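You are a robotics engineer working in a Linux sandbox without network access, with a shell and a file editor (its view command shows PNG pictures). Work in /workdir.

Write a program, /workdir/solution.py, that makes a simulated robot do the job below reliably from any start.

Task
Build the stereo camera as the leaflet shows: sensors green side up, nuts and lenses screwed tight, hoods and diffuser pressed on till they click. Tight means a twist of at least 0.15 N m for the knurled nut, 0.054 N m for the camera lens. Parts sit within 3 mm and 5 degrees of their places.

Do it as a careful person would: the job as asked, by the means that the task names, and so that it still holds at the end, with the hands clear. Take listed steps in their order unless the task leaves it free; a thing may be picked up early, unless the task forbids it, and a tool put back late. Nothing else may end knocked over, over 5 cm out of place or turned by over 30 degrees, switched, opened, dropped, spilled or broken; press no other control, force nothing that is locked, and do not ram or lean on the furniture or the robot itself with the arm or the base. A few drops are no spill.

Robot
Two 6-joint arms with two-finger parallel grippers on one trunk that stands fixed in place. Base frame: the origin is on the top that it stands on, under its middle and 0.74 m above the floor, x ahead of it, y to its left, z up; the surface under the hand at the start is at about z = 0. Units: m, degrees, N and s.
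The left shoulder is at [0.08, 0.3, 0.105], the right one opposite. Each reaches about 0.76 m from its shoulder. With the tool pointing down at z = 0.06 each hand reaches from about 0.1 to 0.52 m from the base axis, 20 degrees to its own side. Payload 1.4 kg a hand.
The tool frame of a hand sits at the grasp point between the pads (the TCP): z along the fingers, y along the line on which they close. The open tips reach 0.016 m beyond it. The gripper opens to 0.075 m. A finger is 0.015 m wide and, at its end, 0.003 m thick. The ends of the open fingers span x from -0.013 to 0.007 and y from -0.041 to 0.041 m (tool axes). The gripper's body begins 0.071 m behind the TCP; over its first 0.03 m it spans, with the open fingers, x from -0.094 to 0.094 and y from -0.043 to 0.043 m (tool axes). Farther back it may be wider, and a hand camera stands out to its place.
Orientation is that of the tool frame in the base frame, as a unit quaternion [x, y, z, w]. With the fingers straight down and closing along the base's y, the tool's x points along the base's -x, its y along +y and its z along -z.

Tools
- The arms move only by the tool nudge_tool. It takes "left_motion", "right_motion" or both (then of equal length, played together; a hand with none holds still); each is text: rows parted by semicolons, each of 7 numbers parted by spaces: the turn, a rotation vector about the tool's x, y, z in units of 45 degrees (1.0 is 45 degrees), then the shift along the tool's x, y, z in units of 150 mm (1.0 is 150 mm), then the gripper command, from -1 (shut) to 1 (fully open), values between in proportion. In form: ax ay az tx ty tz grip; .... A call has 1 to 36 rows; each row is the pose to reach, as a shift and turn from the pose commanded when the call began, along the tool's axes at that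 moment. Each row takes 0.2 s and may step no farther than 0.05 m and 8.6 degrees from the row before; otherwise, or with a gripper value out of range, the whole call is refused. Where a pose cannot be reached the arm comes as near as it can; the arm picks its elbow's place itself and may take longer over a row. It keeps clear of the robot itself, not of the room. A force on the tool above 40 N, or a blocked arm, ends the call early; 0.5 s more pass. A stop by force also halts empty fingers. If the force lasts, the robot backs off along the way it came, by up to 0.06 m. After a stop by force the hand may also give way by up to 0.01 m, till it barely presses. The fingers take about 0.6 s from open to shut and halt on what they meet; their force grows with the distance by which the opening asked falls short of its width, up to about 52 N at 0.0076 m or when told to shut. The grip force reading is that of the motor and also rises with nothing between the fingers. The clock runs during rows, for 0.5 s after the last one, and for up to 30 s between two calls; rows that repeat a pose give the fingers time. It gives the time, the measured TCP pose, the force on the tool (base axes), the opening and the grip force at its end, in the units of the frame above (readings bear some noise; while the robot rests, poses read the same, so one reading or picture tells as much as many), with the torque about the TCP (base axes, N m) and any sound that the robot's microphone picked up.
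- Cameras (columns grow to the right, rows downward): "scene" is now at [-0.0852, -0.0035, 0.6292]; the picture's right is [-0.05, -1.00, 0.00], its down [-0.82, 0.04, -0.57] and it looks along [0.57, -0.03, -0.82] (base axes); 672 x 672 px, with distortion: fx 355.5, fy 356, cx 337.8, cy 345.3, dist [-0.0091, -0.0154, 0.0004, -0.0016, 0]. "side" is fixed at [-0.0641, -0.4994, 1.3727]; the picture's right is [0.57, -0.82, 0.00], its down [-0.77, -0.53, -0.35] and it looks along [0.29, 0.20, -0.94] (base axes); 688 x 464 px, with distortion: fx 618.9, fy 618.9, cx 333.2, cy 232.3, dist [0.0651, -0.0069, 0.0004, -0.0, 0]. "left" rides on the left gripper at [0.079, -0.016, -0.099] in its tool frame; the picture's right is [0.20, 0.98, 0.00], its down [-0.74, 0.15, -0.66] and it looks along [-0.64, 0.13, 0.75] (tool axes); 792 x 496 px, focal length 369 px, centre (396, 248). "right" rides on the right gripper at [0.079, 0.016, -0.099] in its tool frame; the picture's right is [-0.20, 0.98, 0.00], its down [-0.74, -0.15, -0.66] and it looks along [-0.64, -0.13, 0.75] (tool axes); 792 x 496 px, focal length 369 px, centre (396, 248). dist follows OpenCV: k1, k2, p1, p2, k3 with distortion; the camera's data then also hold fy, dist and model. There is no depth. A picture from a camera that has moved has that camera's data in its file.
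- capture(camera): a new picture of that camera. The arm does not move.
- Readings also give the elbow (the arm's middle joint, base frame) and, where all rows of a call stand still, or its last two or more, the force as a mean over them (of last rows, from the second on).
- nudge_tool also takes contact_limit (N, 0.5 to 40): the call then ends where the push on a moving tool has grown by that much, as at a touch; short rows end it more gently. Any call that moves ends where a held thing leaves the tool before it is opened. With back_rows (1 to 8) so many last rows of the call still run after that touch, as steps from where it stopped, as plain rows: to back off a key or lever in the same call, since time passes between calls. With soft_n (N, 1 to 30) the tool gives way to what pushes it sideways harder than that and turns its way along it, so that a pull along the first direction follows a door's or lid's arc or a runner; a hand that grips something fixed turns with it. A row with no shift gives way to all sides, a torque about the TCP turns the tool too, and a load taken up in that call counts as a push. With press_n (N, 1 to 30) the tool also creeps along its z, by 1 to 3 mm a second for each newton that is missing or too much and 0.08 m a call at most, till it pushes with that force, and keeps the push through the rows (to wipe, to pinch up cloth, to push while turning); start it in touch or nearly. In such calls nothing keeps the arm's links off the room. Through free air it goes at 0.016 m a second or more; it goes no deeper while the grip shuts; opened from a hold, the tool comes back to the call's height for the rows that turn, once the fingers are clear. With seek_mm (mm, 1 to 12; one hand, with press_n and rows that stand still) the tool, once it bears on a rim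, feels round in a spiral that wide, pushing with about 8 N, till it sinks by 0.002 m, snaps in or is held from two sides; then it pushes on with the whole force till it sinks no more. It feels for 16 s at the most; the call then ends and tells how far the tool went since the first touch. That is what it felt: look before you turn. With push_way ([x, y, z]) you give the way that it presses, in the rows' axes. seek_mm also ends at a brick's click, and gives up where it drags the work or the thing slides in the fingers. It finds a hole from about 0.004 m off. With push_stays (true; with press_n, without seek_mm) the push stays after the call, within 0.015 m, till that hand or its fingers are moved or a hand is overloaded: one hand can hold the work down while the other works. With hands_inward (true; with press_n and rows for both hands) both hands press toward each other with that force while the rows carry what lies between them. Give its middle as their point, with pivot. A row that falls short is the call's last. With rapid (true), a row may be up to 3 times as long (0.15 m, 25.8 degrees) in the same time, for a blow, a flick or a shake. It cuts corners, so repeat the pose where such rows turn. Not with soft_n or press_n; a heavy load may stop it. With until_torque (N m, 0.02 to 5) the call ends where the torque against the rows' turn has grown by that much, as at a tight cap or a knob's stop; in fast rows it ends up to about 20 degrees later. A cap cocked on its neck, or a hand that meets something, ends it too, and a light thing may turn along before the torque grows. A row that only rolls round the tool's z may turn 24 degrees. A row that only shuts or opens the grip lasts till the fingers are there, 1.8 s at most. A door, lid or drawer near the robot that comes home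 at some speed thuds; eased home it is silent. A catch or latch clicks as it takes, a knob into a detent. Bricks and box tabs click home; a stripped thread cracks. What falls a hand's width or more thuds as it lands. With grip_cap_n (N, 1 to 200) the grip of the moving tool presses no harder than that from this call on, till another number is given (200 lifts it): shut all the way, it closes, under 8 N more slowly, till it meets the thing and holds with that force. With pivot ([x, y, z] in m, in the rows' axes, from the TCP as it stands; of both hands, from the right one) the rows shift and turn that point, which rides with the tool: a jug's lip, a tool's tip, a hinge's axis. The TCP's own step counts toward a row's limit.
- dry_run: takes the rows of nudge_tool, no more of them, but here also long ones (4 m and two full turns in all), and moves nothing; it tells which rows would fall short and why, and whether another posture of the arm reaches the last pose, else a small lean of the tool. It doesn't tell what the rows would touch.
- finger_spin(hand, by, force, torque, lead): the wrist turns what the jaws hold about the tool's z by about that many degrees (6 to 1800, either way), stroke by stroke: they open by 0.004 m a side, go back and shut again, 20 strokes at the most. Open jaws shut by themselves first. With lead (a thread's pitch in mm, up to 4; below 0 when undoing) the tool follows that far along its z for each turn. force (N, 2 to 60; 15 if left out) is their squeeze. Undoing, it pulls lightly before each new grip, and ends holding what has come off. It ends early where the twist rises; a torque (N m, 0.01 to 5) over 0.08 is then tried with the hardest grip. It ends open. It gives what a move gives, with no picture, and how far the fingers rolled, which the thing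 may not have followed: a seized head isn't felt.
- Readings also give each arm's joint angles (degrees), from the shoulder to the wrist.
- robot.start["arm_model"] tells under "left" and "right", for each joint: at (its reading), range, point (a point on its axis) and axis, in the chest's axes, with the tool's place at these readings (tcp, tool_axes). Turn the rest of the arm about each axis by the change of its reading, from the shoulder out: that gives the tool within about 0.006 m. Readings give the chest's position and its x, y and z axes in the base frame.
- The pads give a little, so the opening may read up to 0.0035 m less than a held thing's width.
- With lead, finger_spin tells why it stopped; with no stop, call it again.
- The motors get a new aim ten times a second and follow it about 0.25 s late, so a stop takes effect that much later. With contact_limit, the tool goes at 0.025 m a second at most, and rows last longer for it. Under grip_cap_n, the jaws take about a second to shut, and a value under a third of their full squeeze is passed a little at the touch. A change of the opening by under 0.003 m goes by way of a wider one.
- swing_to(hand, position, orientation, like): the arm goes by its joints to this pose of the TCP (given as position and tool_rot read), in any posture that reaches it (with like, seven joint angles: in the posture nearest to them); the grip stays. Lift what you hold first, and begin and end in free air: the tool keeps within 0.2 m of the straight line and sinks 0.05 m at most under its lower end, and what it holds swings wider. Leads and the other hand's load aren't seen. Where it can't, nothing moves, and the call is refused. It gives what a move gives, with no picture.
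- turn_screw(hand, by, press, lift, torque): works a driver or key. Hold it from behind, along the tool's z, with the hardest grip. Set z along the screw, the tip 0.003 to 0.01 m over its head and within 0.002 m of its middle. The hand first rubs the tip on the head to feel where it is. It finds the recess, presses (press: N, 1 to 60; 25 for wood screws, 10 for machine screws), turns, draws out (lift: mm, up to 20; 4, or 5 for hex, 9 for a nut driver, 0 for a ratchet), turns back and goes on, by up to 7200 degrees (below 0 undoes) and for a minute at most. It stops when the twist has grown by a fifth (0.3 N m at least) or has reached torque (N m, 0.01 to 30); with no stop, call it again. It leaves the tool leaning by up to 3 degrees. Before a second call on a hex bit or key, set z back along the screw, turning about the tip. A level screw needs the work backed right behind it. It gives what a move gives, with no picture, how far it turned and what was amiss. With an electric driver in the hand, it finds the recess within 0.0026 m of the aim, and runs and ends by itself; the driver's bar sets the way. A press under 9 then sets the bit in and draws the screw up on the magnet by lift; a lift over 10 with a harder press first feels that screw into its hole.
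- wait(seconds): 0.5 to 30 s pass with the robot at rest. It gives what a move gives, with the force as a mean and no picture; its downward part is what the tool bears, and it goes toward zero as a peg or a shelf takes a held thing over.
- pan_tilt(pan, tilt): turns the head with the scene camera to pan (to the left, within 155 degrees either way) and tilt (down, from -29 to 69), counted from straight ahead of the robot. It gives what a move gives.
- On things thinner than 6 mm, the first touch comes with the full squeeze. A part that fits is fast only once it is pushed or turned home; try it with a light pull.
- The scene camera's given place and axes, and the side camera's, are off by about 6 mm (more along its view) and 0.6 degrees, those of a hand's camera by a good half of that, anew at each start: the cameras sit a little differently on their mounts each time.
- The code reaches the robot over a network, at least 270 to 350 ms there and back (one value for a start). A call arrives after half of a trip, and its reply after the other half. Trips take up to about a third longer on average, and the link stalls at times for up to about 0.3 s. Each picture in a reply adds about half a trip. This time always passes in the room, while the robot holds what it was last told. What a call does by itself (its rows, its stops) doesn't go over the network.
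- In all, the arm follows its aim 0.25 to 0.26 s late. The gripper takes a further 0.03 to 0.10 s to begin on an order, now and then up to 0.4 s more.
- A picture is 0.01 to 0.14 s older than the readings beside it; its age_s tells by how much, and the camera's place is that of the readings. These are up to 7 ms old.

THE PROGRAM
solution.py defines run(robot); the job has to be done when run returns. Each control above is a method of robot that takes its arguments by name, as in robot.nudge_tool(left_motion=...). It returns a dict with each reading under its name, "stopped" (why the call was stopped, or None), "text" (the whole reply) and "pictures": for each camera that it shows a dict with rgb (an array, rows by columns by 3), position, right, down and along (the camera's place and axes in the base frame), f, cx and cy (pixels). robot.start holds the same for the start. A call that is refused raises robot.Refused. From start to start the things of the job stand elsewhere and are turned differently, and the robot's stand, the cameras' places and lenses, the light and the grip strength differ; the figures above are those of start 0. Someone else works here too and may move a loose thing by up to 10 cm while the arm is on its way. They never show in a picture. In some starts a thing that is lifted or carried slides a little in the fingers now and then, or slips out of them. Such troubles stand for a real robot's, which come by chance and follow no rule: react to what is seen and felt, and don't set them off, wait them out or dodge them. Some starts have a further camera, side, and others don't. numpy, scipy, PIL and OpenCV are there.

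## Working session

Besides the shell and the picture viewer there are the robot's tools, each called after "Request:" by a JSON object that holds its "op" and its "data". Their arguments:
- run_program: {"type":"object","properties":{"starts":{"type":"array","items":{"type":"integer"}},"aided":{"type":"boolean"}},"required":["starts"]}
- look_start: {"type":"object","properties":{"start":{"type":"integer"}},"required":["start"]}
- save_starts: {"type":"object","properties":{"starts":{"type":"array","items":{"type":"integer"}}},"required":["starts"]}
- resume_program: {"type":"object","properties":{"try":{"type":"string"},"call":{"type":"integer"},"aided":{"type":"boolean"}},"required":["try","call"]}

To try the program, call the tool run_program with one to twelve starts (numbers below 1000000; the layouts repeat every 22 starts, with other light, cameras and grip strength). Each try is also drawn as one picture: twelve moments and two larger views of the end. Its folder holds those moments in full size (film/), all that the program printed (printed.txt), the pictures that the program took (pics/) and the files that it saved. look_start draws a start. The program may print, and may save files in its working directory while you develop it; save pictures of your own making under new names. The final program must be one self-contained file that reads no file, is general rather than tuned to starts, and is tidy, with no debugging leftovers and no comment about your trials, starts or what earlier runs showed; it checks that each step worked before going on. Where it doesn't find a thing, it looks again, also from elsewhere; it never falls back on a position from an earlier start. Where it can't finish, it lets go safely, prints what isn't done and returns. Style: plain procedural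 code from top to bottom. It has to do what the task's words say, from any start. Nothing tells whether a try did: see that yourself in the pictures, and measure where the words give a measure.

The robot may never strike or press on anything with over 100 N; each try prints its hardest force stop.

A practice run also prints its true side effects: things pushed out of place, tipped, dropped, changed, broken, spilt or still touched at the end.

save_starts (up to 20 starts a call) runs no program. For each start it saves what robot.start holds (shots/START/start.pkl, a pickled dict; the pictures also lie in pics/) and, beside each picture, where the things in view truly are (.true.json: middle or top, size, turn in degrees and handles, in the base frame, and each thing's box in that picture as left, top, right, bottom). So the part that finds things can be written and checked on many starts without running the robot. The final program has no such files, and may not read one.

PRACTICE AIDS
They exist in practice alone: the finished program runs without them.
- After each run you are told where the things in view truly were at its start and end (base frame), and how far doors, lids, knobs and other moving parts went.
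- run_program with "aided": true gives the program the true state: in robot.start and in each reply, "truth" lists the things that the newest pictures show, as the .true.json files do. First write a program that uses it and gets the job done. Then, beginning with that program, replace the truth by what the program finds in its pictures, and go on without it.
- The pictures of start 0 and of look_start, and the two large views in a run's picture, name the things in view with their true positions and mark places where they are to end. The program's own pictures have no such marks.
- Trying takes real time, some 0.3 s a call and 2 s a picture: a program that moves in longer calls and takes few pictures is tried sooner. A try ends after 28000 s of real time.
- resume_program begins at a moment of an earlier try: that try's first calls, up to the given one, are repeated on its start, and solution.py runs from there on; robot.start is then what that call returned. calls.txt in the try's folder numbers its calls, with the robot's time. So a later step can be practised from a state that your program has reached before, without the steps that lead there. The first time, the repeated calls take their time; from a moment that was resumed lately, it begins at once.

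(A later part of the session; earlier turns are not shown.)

View /workdir/view/a.png

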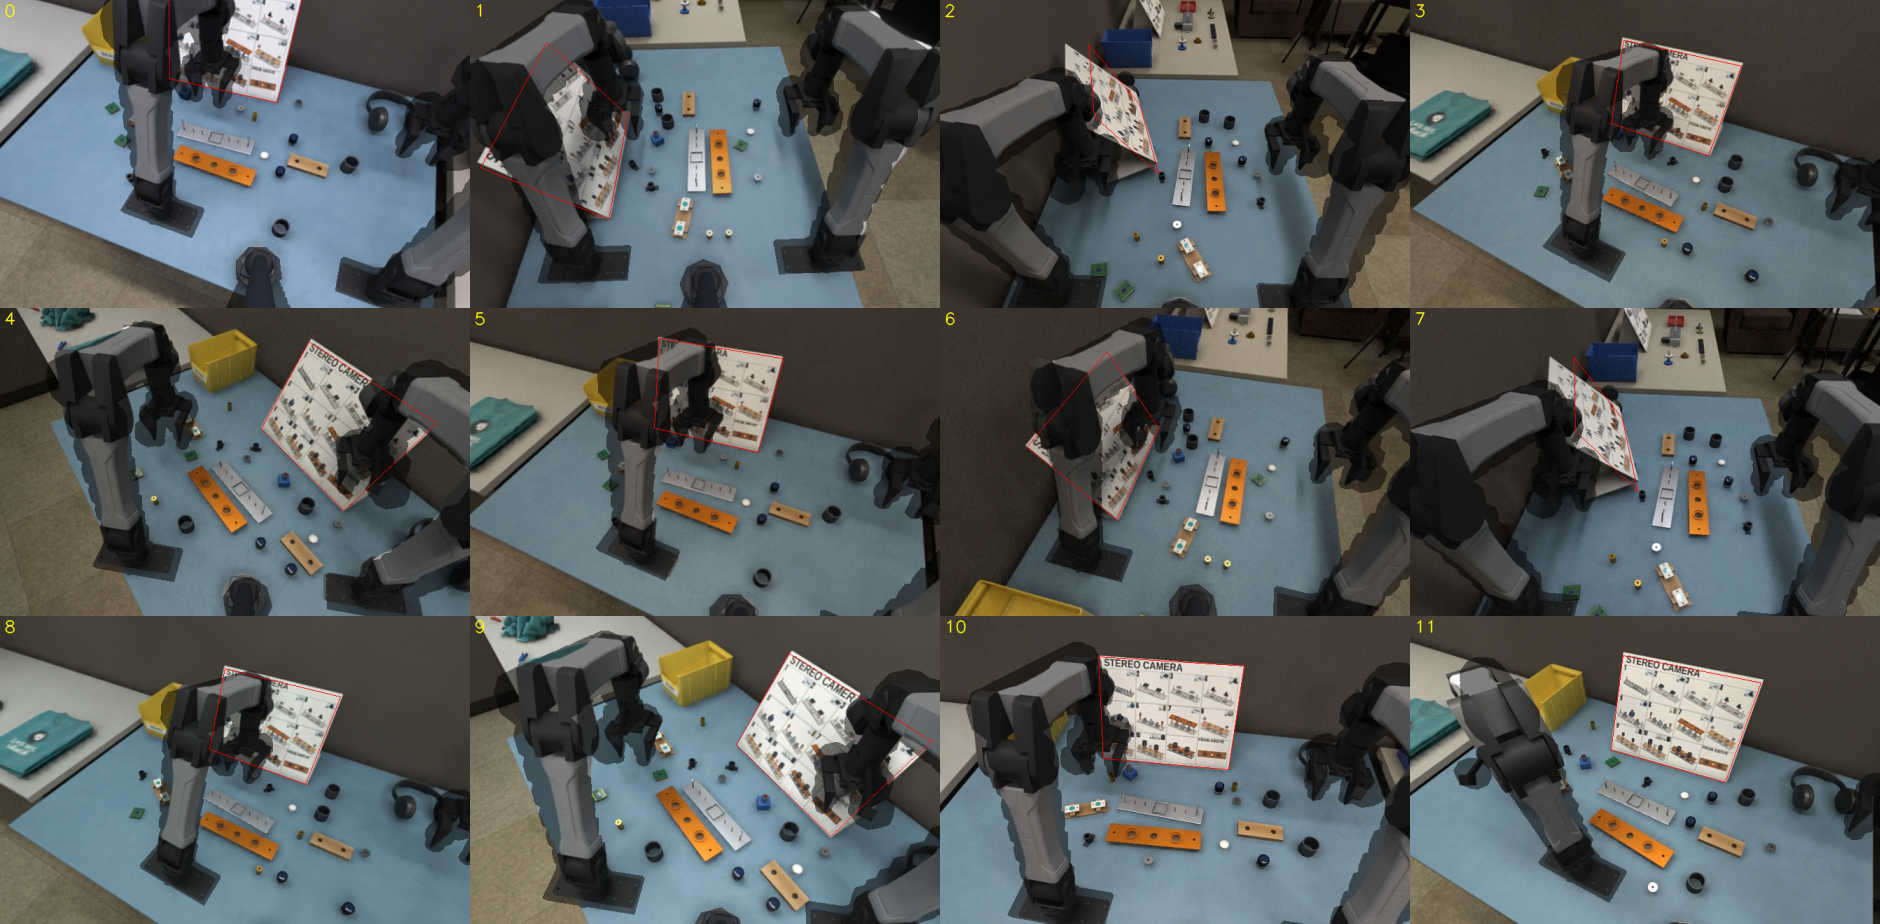

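```bash
cd /workdir; ls; ls src dev; wc -l src/*.py dev/*.py; cat src/a_base.py src/b_parts.py
```

```text
dev
pics
runs
shots
solution.py
src
start0
view
dev:
__pycache__
ba0.pkl
ba0.py
ba1.pkl
build.py
core.py
dv.py
e1.pkl
e1.py
e2.py
e3.py
e4.py
e5.py
fit0.py
gm.py
ims.pkl
kin.py
lib0.py
mat.pkl
mat.py
montage.py
off.py
sh.py
sheet.py
sv.py
t_det.py
t_leaf.py
tm.py
truth.py
x1.py
x10.py
x2.py
x3.py
x4.py
x5.py
x6.py
x7.py
x8.py
x9.py

src:
a_base.py
b_parts.py
c_edges.py
d_motion.py
e_views.py
f_detect.py
   182 src/a_base.py
   102 src/b_parts.py
   205 src/c_edges.py
    90 src/d_motion.py
   123 src/e_views.py
   217 src/f_detect.py
    50 dev/ba0.py
     4 dev/build.py
   919 dev/core.py
    55 dev/dv.py
    17 dev/e1.py
    15 dev/e2.py
    27 dev/e3.py
    39 dev/e4.py
    15 dev/e5.py
   138 dev/fit0.py
    19 dev/gm.py
    30 dev/kin.py
    79 dev/lib0.py
    46 dev/mat.py
    10 dev/montage.py
    14 dev/off.py
     6 dev/sh.py
    10 dev/sheet.py
    21 dev/sv.py
    30 dev/t_det.py
     6 dev/t_leaf.py
    17 dev/tm.py
    17 dev/truth.py
    77 dev/x1.py
    24 dev/x10.py
     7 dev/x2.py
    20 dev/x3.py
    21 dev/x4.py
    37 dev/x5.py
    32 dev/x6.py
    25 dev/x7.py
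    13 dev/x8.py
    21 dev/x9.py
  2780 total
"""Builds the stereo camera from its loose parts with two arms.

Lengths are in mm and angles in radians, except where the robot is spoken to.
Poses are 4 x 4 matrices. A part's frame has its origin in the middle of its
underside, z up and x along its long side.
"""
from types import SimpleNamespace as Record

import cv2
import numpy as np
from scipy.spatial.transform import Rotation

DEG = np.pi / 180


# ---------------------------------------------------------------- poses

def pose(x=0.0, y=0.0, z=0.0, yaw=0.0):
    c, s = np.cos(yaw), np.sin(yaw)
    return np.array([[c, -s, 0, x], [s, c, 0, y], [0, 0, 1, z], [0, 0, 0, 1.0]])


def frame(rotation, position):
    T = np.eye(4)
    T[:3, :3], T[:3, 3] = rotation, position
    return T


def inverse(T):
    return frame(T[:3, :3].T, -T[:3, :3].T @ T[:3, 3])


def turn(vector):
    return cv2.Rodrigues(np.array(vector, float))[0]


def twist(v):
    """The pose for a shift v[:3] and a rotation vector v[3:]."""
    return frame(turn(v[3:]), v[:3])


def untwist(T):
    return np.r_[T[:3, 3], Rotation.from_matrix(T[:3, :3]).as_rotvec()]


def apply(T, points):
    return np.asarray(points, float) @ T[:3, :3].T + T[:3, 3]


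def yaw_of(T):
    return np.arctan2(T[1, 0], T[0, 0])


def wrap(angle, period=2 * np.pi):
    return (angle + period / 2) % period - period / 2


def length(v):
    return np.linalg.norm(v, axis=-1)


def apart(A, B):
    """Distance and angle between two poses."""
    cosine = (np.sum(A[:3, :3] * B[:3, :3]) - 1) / 2
    return length(A[:3, 3] - B[:3, 3]), np.arccos(np.clip(cosine, -1, 1))


def raised(T, height):
    return pose(z=height) @ T


# ---------------------------------------------------------------- the arms

SIDE = {"left": 1, "right": -1}
DOWN = np.diag([-1.0, 1, -1, 1])
UPPER_ARM, FOREARM, WRIST_DROP = 264.0, np.array([245.0, 0, 60]), 74.0
WRIST_TO_TCP = np.array([44.0, 0, 166.3])
JOINT_RANGE = DEG * np.array([[-145, -85, -64, -176, -86, -116], [145, 115, 83, -3, 86, 116]])
TIP = 15.5  # the fingertips, beyond the TCP
ARM_ERROR = np.r_[np.full(6, 2 * DEG), np.full(4, 0.4 * DEG), 5, 5, 4, np.full(3, 0.6 * DEG)]


def arm_base(hand):
    return np.array([60.0, 300.0 * SIDE[hand], 105.0])


def chain(hand, q):
    """The tool's pose, and a point on and the direction of each joint's axis."""
    yawed = turn((0, 0, q[0]))
    upper, fore, wrist = (yawed @ turn((0, a, 0)) for a in np.cumsum(q[1:4]))
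    rolled = wrist @ turn((q[4], 0, 0))
    tool = rolled @ turn((0, 0, q[5])) @ DOWN[:3, :3]
    points = np.cumsum([arm_base(hand), 20 * yawed[:, 0], UPPER_ARM * upper[:, 2],
                        fore @ FOREARM, -WRIST_DROP * wrist[:, 2], (0, 0, 0)], axis=0)
    axes = np.array([(0, 0, 1), *[yawed[:, 1]] * 3, wrist[:, 0], rolled[:, 2]])
    return frame(tool, points[5] + tool @ WRIST_TO_TCP), points, axes


def joints_for(hand, T):
    """Joint angles that put the tool at T; NaN where the arm is too short."""
    d = T[:3, 3] - T[:3, :3] @ WRIST_TO_TCP - arm_base(hand)
    yaw = np.arctan2(d[1], d[0])
    M = turn((0, 0, -yaw)) @ T[:3, :3] @ DOWN[:3, :3]
    pitch = np.arctan2(M[0, 2], M[2, 2])
    x = np.hypot(d[0], d[1]) - 20 + WRIST_DROP * np.sin(pitch)
    z = d[2] + WRIST_DROP * np.cos(pitch)
    span = np.hypot(x, z)
    cosine = (UPPER_ARM ** 2 + span ** 2 - FOREARM @ FOREARM) / (2 * UPPER_ARM * span)
    if abs(cosine) > 0.995:
        return np.full(6, np.nan)
    upper = np.arctan2(x, z) - np.arccos(cosine)
    fore = np.arctan2(FOREARM[2], FOREARM[0]) - np.arctan2(z - UPPER_ARM * np.cos(upper),
                                                           x - UPPER_ARM * np.sin(upper))
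    return np.array([yaw, upper, fore - upper, pitch - fore,
                     -np.arcsin(np.clip(M[1, 2], -1, 1)), np.arctan2(M[1, 0], M[1, 1])])


def slack(q):
    """How far the nearest joint is from the end of its range."""
    return np.nan_to_num(np.min([q - JOINT_RANGE[0], JOINT_RANGE[1] - q]), nan=-9)


def gravity_load(hand, q):
    """Torque of the arm's weight (N m) on the four joints that bear it."""
    T, points, axes = chain(hand, q)
    middles = np.array([*(points[1:4] + points[2:5]) / 2, points[4],
                        points[4] + T[:3, :3] @ (10, 0, 70)])
    weights = np.outer([1.3, 1.0, 0.45, 0.35, 0.7], (0, 0, -0.00981))
    return np.array([axes[j] @ np.cross(middles[j - 1:] - points[j], weights[j - 1:]).sum(0)
                     for j in range(1, 5)])


def true_chain(arm, q, load):
    """chain() with the arm's errors: joint offsets, sag under load and its base's place."""
    T, points, axes = chain(arm.hand, q + arm.error[:6] + np.r_[0, arm.error[6:10] * load, 0])
    home = pose(*arm_base(arm.hand))
    base = home @ twist(arm.error[10:]) @ inverse(home)
    return base @ T, apply(base, points), axes @ base[:3, :3].T


def true_pose(arm, reading):
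    q = joints_for(arm.hand, reading)
    return true_chain(arm, q, gravity_load(arm.hand, q))[0]


def reading_for(arm, T):
    """What the tool reads when it truly is at T."""
    reading = T
    for _ in range(3):
        if np.isnan(joints_for(arm.hand, reading)[0]):
            break
        reading = reading @ inverse(true_pose(arm, reading)) @ T
    return reading


def tool_down(x, y, z, yaw, pitch=0.0):
    """Fingers down, leaning forward by pitch; at yaw 0 the hand's camera looks along +x."""
    return pose(x, y, z, yaw) @ twist((0, 0, 0, 0, -pitch, 0)) @ DOWN


def beads(a, b, count, radius):
    return np.c_[np.linspace(a, b, count), np.full(count, radius)]


def arm_balls(hand, q):
    """Balls (x, y, z, radius) round an arm's links, from its foot to its hand's motor."""
    T, points, axes = chain(hand, q)
    forearm = turn((0, 0, q[0])) @ turn((0, q[1] + q[2], 0))
    return np.vstack([beads(arm_base(hand) - (0, 0, 70), points[1], 2, 48), beads(points[1], points[2], 7, 45)[1:],
                      beads(points[2] + 60 * forearm[:, 2], points[3], 7, 42),
                      beads(points[4] + 45 * axes[4], points[4], 2, 38), (*apply(T, (-44, 0, -120)), 35)])


def robot_balls(hand, q, opening=75):
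    """Balls round an arm and its hand."""
    hand_balls = np.array([(86, 0, -106, 30), (35, 0, -115, 22)]
                          + [(x, side * (opening / 2 + y), z, r) for side in (-1, 1)
                             for x, y, z, r in ((-70, 0, -70, 38), (-20, 0, -65, 38), (-12, 5, -25, 27), (0, 0, 2, 16))])
    return np.vstack([arm_balls(hand, q), np.c_[apply(chain(hand, q)[0], hand_balls[:, :3]), hand_balls[:, 3]]])


MAST = np.vstack([(0, 0, 10, 56), (0, 0, 45, 45), beads((-10, 0, 75), (-150, 0, 540), 20, 27)])


# ---------------------------------------------------------------- the parts

# Colours, as ranges of brightness, redness and greenness (logarithms, against the table's).
ANY = None
COLOURS = {
    "table": [(-0.6, 0.35, -0.06, 0.07, -0.03, 0.03)],
    "steel": [(-0.9, 1.3, 0.17, 0.42, -0.1, 0.0)],
    "mirror": [(-0.9, -0.25, -0.05, 0.3, -0.07, 0.02)],
    "dark": [(-3, -0.8, -0.2, 0.35, -0.14, 0.05), (-0.8, -0.4, 0.12, 0.3, -0.1, 0.0)],
    "hole": [(-3, 0.1, -0.2, 0.6, -0.2, 0.1)],
    "white": [(0.25, 1.3, 0.25, 0.5, -0.07, 0.01)],
    "shade": [(-0.5, 0.7, 0.15, 0.5, -0.07, 0.01)],
    "paper": [(0.1, 0.9, 0.28, 0.45, -0.07, 0.0)],
    "green": [(-1.1, 0.3, -0.25, 0.5, 0.1, 0.7)],
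    "teal": [(-0.6, 0.3, -0.85, -0.1, 0.15, 0.55), (0.5, 1.0, 0.0, 0.4, -0.07, 0.2)],
    "blue": [(-1.3, 0.1, -0.8, -0.25, -0.11, 0.02)],
    "glass": [(-1.4, -0.3, -0.6, -0.12, -0.2, -0.07)],
    "brass": [(-1.3, 0.8, 0.45, 1.9, 0.08, 0.45)],
    "gleam": [(-1.3, 0.8, 0.45, 1.9, 0.08, 0.45), (0.3, 1.3, 0.2, 0.9, -0.07, 0.2)],
    "orange": [(-1.0, 0.3, 1.35, 2.4, 0.0, 0.35)],
    "wood": [(-1.2, 0.4, 0.5, 1.3, -0.05, 0.1)],
}


def box(x, y, z0, z1, half_x, half_y, top, side=None):
    return Record(kind="box", x=x, y=y, z0=z0, z1=z1, a=half_x, b=half_y, top=top, side=side or top)


def rod(x, y, z0, z1, radius, top, side=None):
    return Record(kind="rod", x=x, y=y, z0=z0, z1=z1, a=radius, b=radius, top=top, side=side or top)


def disc(x, z, radius, colour):
    return rod(x, 0, z, z, radius, colour)


def square(z, half, colour):
    return box(0, 0, z, z, half, half, colour)


def kind_of(name, colour, shape, rest=0.0, period=None):
    """rest is the height at which such a part lies ready, period the turn that maps it onto itself."""
    return Record(name=name, colour=colour, shape=shape, rest=rest, period=period,
                  height=max(e.z1 for e in shape), width=2 * max(e.b for e in shape),
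                  radius=max(np.hypot(e.a, e.b) if e.kind == "box" else e.a for e in shape))


KINDS = {k.name: k for k in [
    kind_of("back plate", "steel",
            [box(0, 0, 1.5, 7.6, 125.6, 27.5, "steel"), box(0, 0, 8, 12, 20, 20, "steel"), square(12, 17.3, "steel"),
             *[rod(x, 0, 8, 24, 1.5, "steel") for x in (-75, -45, 45, 75)],
             *[rod(x, 0, 8, 54, 2.5, "steel") for x in (-108, 108)]], period=np.pi),
    kind_of("sensor board", "green",
            [box(0, 0, 0, 8, 20, 18, "green", ANY), square(8, 5, ANY),
             disc(-15, 8, 1.9, ANY), disc(15, 8, 1.9, ANY)], period=np.pi),
    kind_of("light filter", "white",
            [box(0, 0, 0, 4, 20, 12, "white", ANY), disc(0, 4, 8, "teal"),
             disc(-15, 4, 1.9, ANY), disc(15, 4, 1.9, ANY)], rest=14, period=np.pi),
    kind_of("lens holder", "dark",
            [box(0, 0, 0, 3.7, 20, 7, "dark"), disc(-15, 3.7, 1.85, "dark"), disc(15, 3.7, 1.85, "dark"),
             rod(0, 0, 0, 24, 10.5, "dark"), disc(0, 24, 6.27, "dark")], period=np.pi),
    kind_of("projector", "blue",
            [box(0, 0, 0, 25.6, 17, 17, "blue"), rod(0, 0, 25.6, 46, 8.9, ANY)], period=np.pi / 2),
    kind_of("spacer", "brass", [rod(0, 0, 0, 29, 8, "gleam", "brass"), disc(0, 29, 2.7, ANY)]),
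    kind_of("front plate", "orange",
            [box(0, 0, 0, 5, 126, 27.8, "orange"), disc(0, 5, 9.9, ANY),
             *[e for s in (-1, 1) for e in (disc(108 * s, 5, 3.2, ANY), rod(60 * s, 0, 5, 9, 17.9, "orange"),
                                            disc(60 * s, 9, 15.4, ANY))]], rest=14, period=np.pi),
    kind_of("nut", "steel", [rod(0, 0, 5, 15, 12, "steel", "mirror"), disc(0, 15, 2.5, "hole")]),
    kind_of("lens", "dark", [rod(0, 0, 6, 33, 14, "dark"), disc(0, 33, 10, "glass")]),
    kind_of("hood", "dark", [rod(0, 0, 0, 36, 21.4, "dark"), disc(0, 36, 18, ANY)]),
    kind_of("diffuser", "white", [rod(0, 0, 0, 12.2, 12.1, "white", "shade")]),
]}



def step_of(name, places, home, entry, tip, holds, fix=None):
    """places: along the back plate; home, entry: the height of the part's underside when it is home
    and when it first meets the work; tip: the fingertips' height on the part; holds: (yaw, width)."""
    return Record(kind=KINDS[name], places=places, home=home, entry=entry, tip=tip, holds=holds, fix=fix)


STEPS = [
    step_of("sensor board", (-60, 60), 8, 24, 1.5, [(0, 36), (90, 40)]),
    step_of("light filter", (-60, 60), 16, 24, 0.8, [(0, 24), (90, 40)]),
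    step_of("lens holder", (-60, 60), 20, 24, 10, [(0, 21), (45, 21), (90, 21), (135, 21)]),
    step_of("projector", (0,), 8, 12, 12, [(0, 34)]),
    step_of("spacer", (-108, 108), 8, 54, 12, [(0, 16)]),
    step_of("front plate", (0,), 37, 54, -3, [(0, 55.6)]),
    step_of("nut", (-108, 108), 42, 54, 6, [(0, 24)], "screw"),
    step_of("lens", (-60, 60), 37.7, 44, 17, [(0, 28)], "screw"),
    step_of("hood", (-60, 60), 42, 71, 14, [(0, 42.8)], "click"),
    step_of("diffuser", (0,), 46, 54, 3, [(0, 24.2)], "click"),
]
TIGHT = {"nut": 0.26, "lens": 0.15}  # N m as read at the wrist, with room for the joint's friction
ARM_FEET = [box(60, y, 0, 20, 37, 101, ANY) for y in (-300, 300)]


def shifted(shape, x, z):
    return [Record(**{**vars(e), "x": e.x + x, "z0": e.z0 + z, "z1": e.z1 + z}) for e in shape]
```

```bash
cd /workdir; cat src/c_edges.py src/d_motion.py
```

```text
# ---------------------------------------------------------------- fitting shapes to pictures

# The outline of the finger on the +y side, in tool axes, counted from its pad.
FINGER = np.array([(6.41, 23.47, -50.25), (6.52, 7.54, -12.58), (6.35, 2.7, 15.07),
                   (5.04, 0.3, 15.51), (-6.63, -0.33, 12.81), (-49.33, 2.16, -35.04)])


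def project(view, points):
    """Pixels and depths of points."""
    X = apply(view.inverse, points)
    depth = np.maximum(X[..., 2], 1.0)
    return X[..., :2] / depth[..., None] * view.f + view.centre, depth


def place_camera(view, T):
    view.pose, view.inverse = T, inverse(T)


def on_level(view, pixels, z):
    """Where the rays through pixels meet the height z."""
    rays = (np.asarray(pixels, float) - view.centre) / view.f
    rays = np.concatenate([rays, np.ones_like(rays[..., :1])], -1) @ view.pose[:3, :3].T
    eye = view.pose[:3, 3]
    return eye + rays * ((z - eye[2]) / np.minimum(rays[..., 2:], -1e-3))


def segment(a, b, step):
    a, b = np.array(a, float), np.array(b, float)
    count = max(3, int(length(b - a) / step))
    along = (np.arange(count)[:, None] + 0.5) / count
    return np.hstack([a + along * (b - a), np.tile((b - a) / length(b - a), (count, 1))])


def outline(shape, eye, step):
    """Points on a shape's edges and contours as seen from eye, each with its tangent."""
    out = []
    for e in shape:
        levels = {e.z0, e.z1}
        if e.kind == "box":
            corners = [(e.x + i * e.a, e.y + j * e.b) for i, j in ((-1, -1), (1, -1), (1, 1), (-1, 1))]
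            out += [segment((*corners[i - 1], z), (*corners[i], z), step) for i in range(4) for z in levels]
            uprights = corners
        else:
            angles = np.linspace(0, 2 * np.pi, max(10, int(2 * np.pi * e.a / step)), endpoint=False)
            c, s, o = np.cos(angles), np.sin(angles), 0 * angles
            if e.a > 2.6 or e.z0 == e.z1:
                out += [np.c_[e.x + e.a * c, e.y + e.a * s, o + z, -s, c, o] for z in levels]
            toward = np.arctan2(eye[1] - e.y, eye[0] - e.x)
            aside = np.arccos(min(1, e.a / np.hypot(eye[0] - e.x, eye[1] - e.y)))
            uprights = [(e.x + e.a * np.cos(a), e.y + e.a * np.sin(a)) for a in (toward - aside, toward + aside)]
        if e.z1 - e.z0 > 7:
            out += [segment((*p, e.z0), (*p, e.z1), step) for p in uprights]
    return np.vstack(out)


def hidden(shape, eye, points, grow=-0.15):
    """Which points lie behind the solids of a shape."""
    out = np.zeros(len(points), bool)
    d = eye - points + 1e-9
    for e in shape:
        if e.z0 == e.z1:
            continue
        offset = points[:, :2] - (e.x, e.y)
        spans = [((e.z0 - grow - points[:, 2]) / d[:, 2], (e.z1 + grow - points[:, 2]) / d[:, 2])]
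        if e.kind == "box":
            spans += [((-h - grow - offset[:, i]) / d[:, i], (h + grow - offset[:, i]) / d[:, i])
                      for i, h in enumerate((e.a, e.b))]
        else:
            A, B = (d[:, :2] ** 2).sum(1), (offset * d[:, :2]).sum(1)
            root = np.sqrt(np.maximum(B * B - A * ((offset ** 2).sum(1) - (e.a + grow) ** 2), 0))
            spans.append(((-B - root) / A, (-B + root) / A))
        spans = np.sort(spans, axis=1)
        out |= np.minimum(spans[:, 1].min(0), 1) > np.maximum(spans[:, 0].max(0), 0)
    return out


def in_picture(view, pixels):
    """Which pixels lie in the picture and are not covered by the robot."""
    rows, columns = view.covered.shape
    u, v = np.round(pixels).astype(int).T
    inside = (u > 3) & (u < columns - 4) & (v > 3) & (v < rows - 4)
    return inside & ~view.covered[np.clip(v, 0, rows - 1), np.clip(u, 0, columns - 1)]


def with_normals(view, T, edges):
    pixels = project(view, apply(T, edges[:, :3]))[0]
    tangents = project(view, apply(T, edges[:, :3] + 0.1 * edges[:, 3:]))[0] - pixels
    return edges[:, :3], pixels, tangents[:, ::-1] * (-1, 1) / (length(tangents)[:, None] + 1e-9)


def visible_edges(view, shape, T, others=(), spacing=4.0):
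    """The visible edge points of a shape at T: in its own frame, as pixels, and their normals."""
    eye = view.pose[:3, 3]
    own_eye = apply(inverse(T), eye)
    edges = outline(shape, own_eye, spacing * max(project(view, T[:3, 3])[1], 120) / view.f)
    pixels, depth = project(view, apply(T, edges[:, :3]))
    edges = edges[in_picture(view, pixels) & (depth > 30)]
    edges = edges[~hidden(shape, own_eye, edges[:, :3])]
    for other, U in others:
        edges = edges[~hidden(other, apply(inverse(U), eye), apply(inverse(U) @ T, edges[:, :3]))]
    return with_normals(view, T, edges)


def nearest_edges(view, pixels, normals, reach):
    """For each pixel: how far along its normal the picture has an edge, and how clear it is."""
    steps = np.arange(-reach - 1.5, reach + 1.6, 0.5)
    profile = 0
    for aside in (-1.2, 0, 1.2):
        at = ((pixels + aside * normals[:, ::-1] * (-1, 1))[:, None]
              + steps[:, None] * normals[:, None]).astype(np.float32)
        profile = profile + cv2.remap(view.smooth, at, None, cv2.INTER_LINEAR,
                                      borderMode=cv2.BORDER_REPLICATE) / 3
    slope, steps = length(profile[:, 2:] - profile[:, :-2]), steps[2:-2]
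    before, here, after = slope[:, :-2], slope[:, 1:-1], slope[:, 2:]
    merit = ((here >= before) & (here > after)) * np.minimum(here, 20) * np.exp(-(steps / reach) ** 2)
    best = np.arange(len(pixels)), merit.argmax(1)
    a, b, c = before[best], here[best], after[best]
    found = merit[best] > 0
    return (found * (steps[best[1]] + 0.25 * (a - c) / np.minimum(a - 2 * b + c, -1e-6)),
            found * np.clip((b - 2) / 6, 0, 1))


def pixel_slopes(view, T, points):
    """How the pixels of points change with a twist of their frame T (N x 2 x 6)."""
    X = apply(view.inverse @ T, points)
    J = np.zeros((len(X), 2, 3))
    J[:, 0, 0] = J[:, 1, 1] = view.f / X[:, 2]
    J[:, :, 2] = -view.f * X[:, :2] / X[:, 2:] ** 2
    J = J @ (view.inverse @ T)[:3, :3]
    return np.concatenate([J, np.cross(points[:, None], J)], axis=2)


def best_shift(view, pixels, normals, reach):
    """The shift within reach that lays most of the edge points on edges of the picture."""
    corner = np.floor(pixels.min(0)).astype(int) - reach - 2
    size = np.ceil(pixels.max(0)).astype(int) + reach + 3 - corner
    patch = cv2.warpAffine(view.smooth, np.float32([[1, 0, -corner[0]], [0, 1, -corner[1]]]),
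                           tuple(size), borderMode=cv2.BORDER_REPLICATE)
    gx, gy = cv2.Sobel(patch, -1, 1, 0) / 8, cv2.Sobel(patch, -1, 0, 1) / 8
    xx, xy, yy = (gx * gx).sum(2), (gx * gy).sum(2), (gy * gy).sum(2)
    bins = np.round(np.arctan2(normals[:, 1], normals[:, 0]) / np.pi * 8).astype(int) % 8
    score = np.zeros((2 * reach + 1, 2 * reach + 1), np.float32)
    for k in set(bins):
        c, s = np.cos(k * np.pi / 8), np.sin(k * np.pi / 8)
        across = c * c * xx + 2 * c * s * xy + s * s * yy
        strength = np.clip(np.sqrt(np.maximum(2 * across - xx - yy, 0)) / 7, 0, 1).astype(np.float32)
        strength = cv2.GaussianBlur(strength, (0, 0), 1.2)
        for u, v in np.round(pixels[bins == k]).astype(int) - corner - reach:
            score += strength[v:v + 2 * reach + 1, u:u + 2 * reach + 1]
    v, u = np.unravel_index(score.argmax(), score.shape)
    return np.array([u - reach, v - reach]), score.max() / len(pixels)


def fit_edges(view, edges_at, T, sigma, search=0, reaches=(4, 3, 2, 2, 1.5)):
    """Moves T, by about sigma in its own axes, till the edges_at(T) lie on the picture's.

    Returns the pose, the share of the edges that was found, and the pose's covariance.
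    """
    prior, start = np.diag(1 / np.square(sigma)), T
    support, covariance = 0.0, np.diag(np.square(sigma))
    for reach in ([None] if search else []) + list(reaches):
        points, pixels, normals = edges_at(T)
        if len(points) < 12:
            return start, 0.0, covariance
        if reach is None:
            offsets, clear = normals @ best_shift(view, pixels, normals, search)[0], np.ones(len(points))
        else:
            offsets, clear = nearest_edges(view, pixels, normals, reach)
        J = np.einsum("ni,nij->nj", normals, pixel_slopes(view, T, points))
        step, drift = np.zeros(6), untwist(inverse(start) @ T)
        for _ in range(4):
            weights = clear / (1 + ((offsets - J @ step) / (0.35 * (reach or 99))) ** 2)
            weights = weights * 6 * min(1, 40 / len(points))
            covariance = np.linalg.inv(J.T @ (J * weights[:, None]) + prior)
            step = covariance @ (J.T @ (weights * offsets) - prior @ drift)
        T = T @ twist(step)
        support = np.mean((np.abs(offsets - J @ step) < 1.0) & (clear > 0.25))
    return T, support, covariance


def fit_shape(view, shape, T, sigma, others=(), **options):
    return fit_edges(view, lambda U: visible_edges(view, shape, U, others), T, sigma, **options)


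def finger_points(opening, side):
    return (FINGER + (0, opening / 2, 0)) * (1, side, 1)


def finger_edges(view, opening, T):
    lines = [finger_points(opening, side) for side in (-1, 1)]
    edges = np.vstack([segment(a, b, 1.2) for line in lines for a, b in zip(line, line[1:])])
    return with_normals(view, T, edges[edges[:, 2] > -25])


def gripper_mask(view, tool, opening):
    """The pixels that a hand's own gripper covers in its camera."""
    mask = np.zeros(view.smooth.shape[:2], np.uint8)
    body = [(x, y, z) for x in (-45, 0) for y in (-50, 50) for z in (-85, -68)]
    for points in (*(np.vstack([finger_points(opening, side), [(x, side * (opening / 2 + 27), -64) for x in (-50, 7)]])
                     for side in (-1, 1)), body):
        corners = project(view, apply(tool, points))[0]
        cv2.fillConvexPoly(mask, cv2.convexHull(np.round(corners).astype(np.int32)), 1)
    return cv2.dilate(mask, np.ones((7, 7), np.uint8)) > 0


# ---------------------------------------------------------------- moving

def note(world, reply):
    """Keeps the readings of a reply."""
    for hand, arm in world.arms.items():
        arm.reading = frame(Rotation.from_quat(reply[hand + "_tool_rot"]).as_matrix(),
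                            1000 * np.array(reply[hand + "_position"]))
        arm.opening = 1000 * reply[hand + "_opening"]
        arm.force = np.array(reply[hand + "_ft_force"])
    return reply


def tool_pose(arm):
    return true_pose(arm, arm.reading)


def play(world, arm, commands, opening=None, **options):
    """Plays commanded poses as rows; the reply's "cut" tells whether they ended early."""
    if opening is not None:
        arm.grip = np.clip(opening / 37.5 - 1, -1, 1)
    for first in range(0, len(commands), 36):
        steps = [untwist(inverse(arm.command) @ T) for T in commands[first:first + 36]]
        rows = "; ".join(" ".join(f"{v:.6f}" for v in (*s[3:] / (45 * DEG), *s[:3] / 150, arm.grip))
                         for s in steps)
        reply = note(world, world.robot.nudge_tool(**{arm.hand + "_motion": rows}, **options))
        reply["cut"] = bool(reply["stopped"]) or any("out of reach" in key for key in reply)
        arm.command = arm.reading if reply["cut"] else commands[first:first + 36][-1]
        if reply["cut"]:
            break
    return reply


def straight(A, B, step=25.0, angle=6 * DEG):
    """Poses on the straight way from A to B, without A."""
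    distance, turned = apart(A, B)
    count = max(1, int(np.ceil(max(distance / step, turned / angle))))
    rotation = untwist(inverse(A) @ B)[3:]
    return [frame(A[:3, :3] @ turn(rotation * t), A[:3, 3] + t * (B[:3, 3] - A[:3, 3]))
            for t in np.arange(1, count + 1) / count]


def by_joints(hand, qa, qb):
    """Poses on the way from one set of joint angles to another, without the first."""
    fine = [chain(hand, qa + t * (qb - qa))[0] for t in np.linspace(0, 1, 13)]
    distance, turned = np.max([apart(A, B) for A, B in zip(fine, fine[1:])], axis=0) * 12
    count = max(1, int(np.ceil(max(distance / 40, turned / (7.5 * DEG)))))
    return [chain(hand, qa + t * (qb - qa))[0] for t in np.arange(1, count + 1) / count]


def glide(world, arm, goal, step=25.0, opening=None, **options):
    """A straight move to a true pose."""
    return play(world, arm, straight(arm.command, reading_for(arm, goal), step), opening, **options)


def shift(world, arm, goal, step=25.0, gain=1.0, opening=None, **options):
    """Changes the command by what the tool lacks to a true pose."""
    lack = untwist(inverse(arm.reading) @ reading_for(arm, goal))
    return play(world, arm, straight(arm.command, arm.command @ twist(gain * lack), step), opening, **options)


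def settle(world, arm, goal, point=(0, 0, TIP), within=0.5, tries=6):
    """Corrects the command till a point of the tool stands where it does at the goal."""
    for attempt in range(tries + 1):
        now = tool_pose(arm)
        off = apply(goal, point) - apply(now, point)
        if length(off * (1, 1, 0.5)) < within and apart(now, goal)[1] < 0.7 * DEG:
            return True
        if attempt < tries:
            shift(world, arm, goal, gain=0.8)
    return False


def set_opening(world, arm, opening, **options):
    return play(world, arm, [arm.command], opening, **options)


def leaned(hand, T, angle):
    """T leaned forward about the TCP, away from the arm's base."""
    out = (T[:3, 3] - T[:3, :3] @ WRIST_TO_TCP - arm_base(hand))[:2]
    return frame(turn(angle * np.r_[out[1], -out[0], 0] / length(out)) @ T[:3, :3], T[:3, 3])


def within_reach(arm, T, most=45 * DEG):
    """T, leaned forward as little as lets the arm get there; None if that does not help."""
    for angle in np.arange(0, most, 3 * DEG):
        if slack(joints_for(arm.hand, reading_for(arm, leaned(arm.hand, T, angle)))) > 0:
            return leaned(arm.hand, T, angle)
    return None
```

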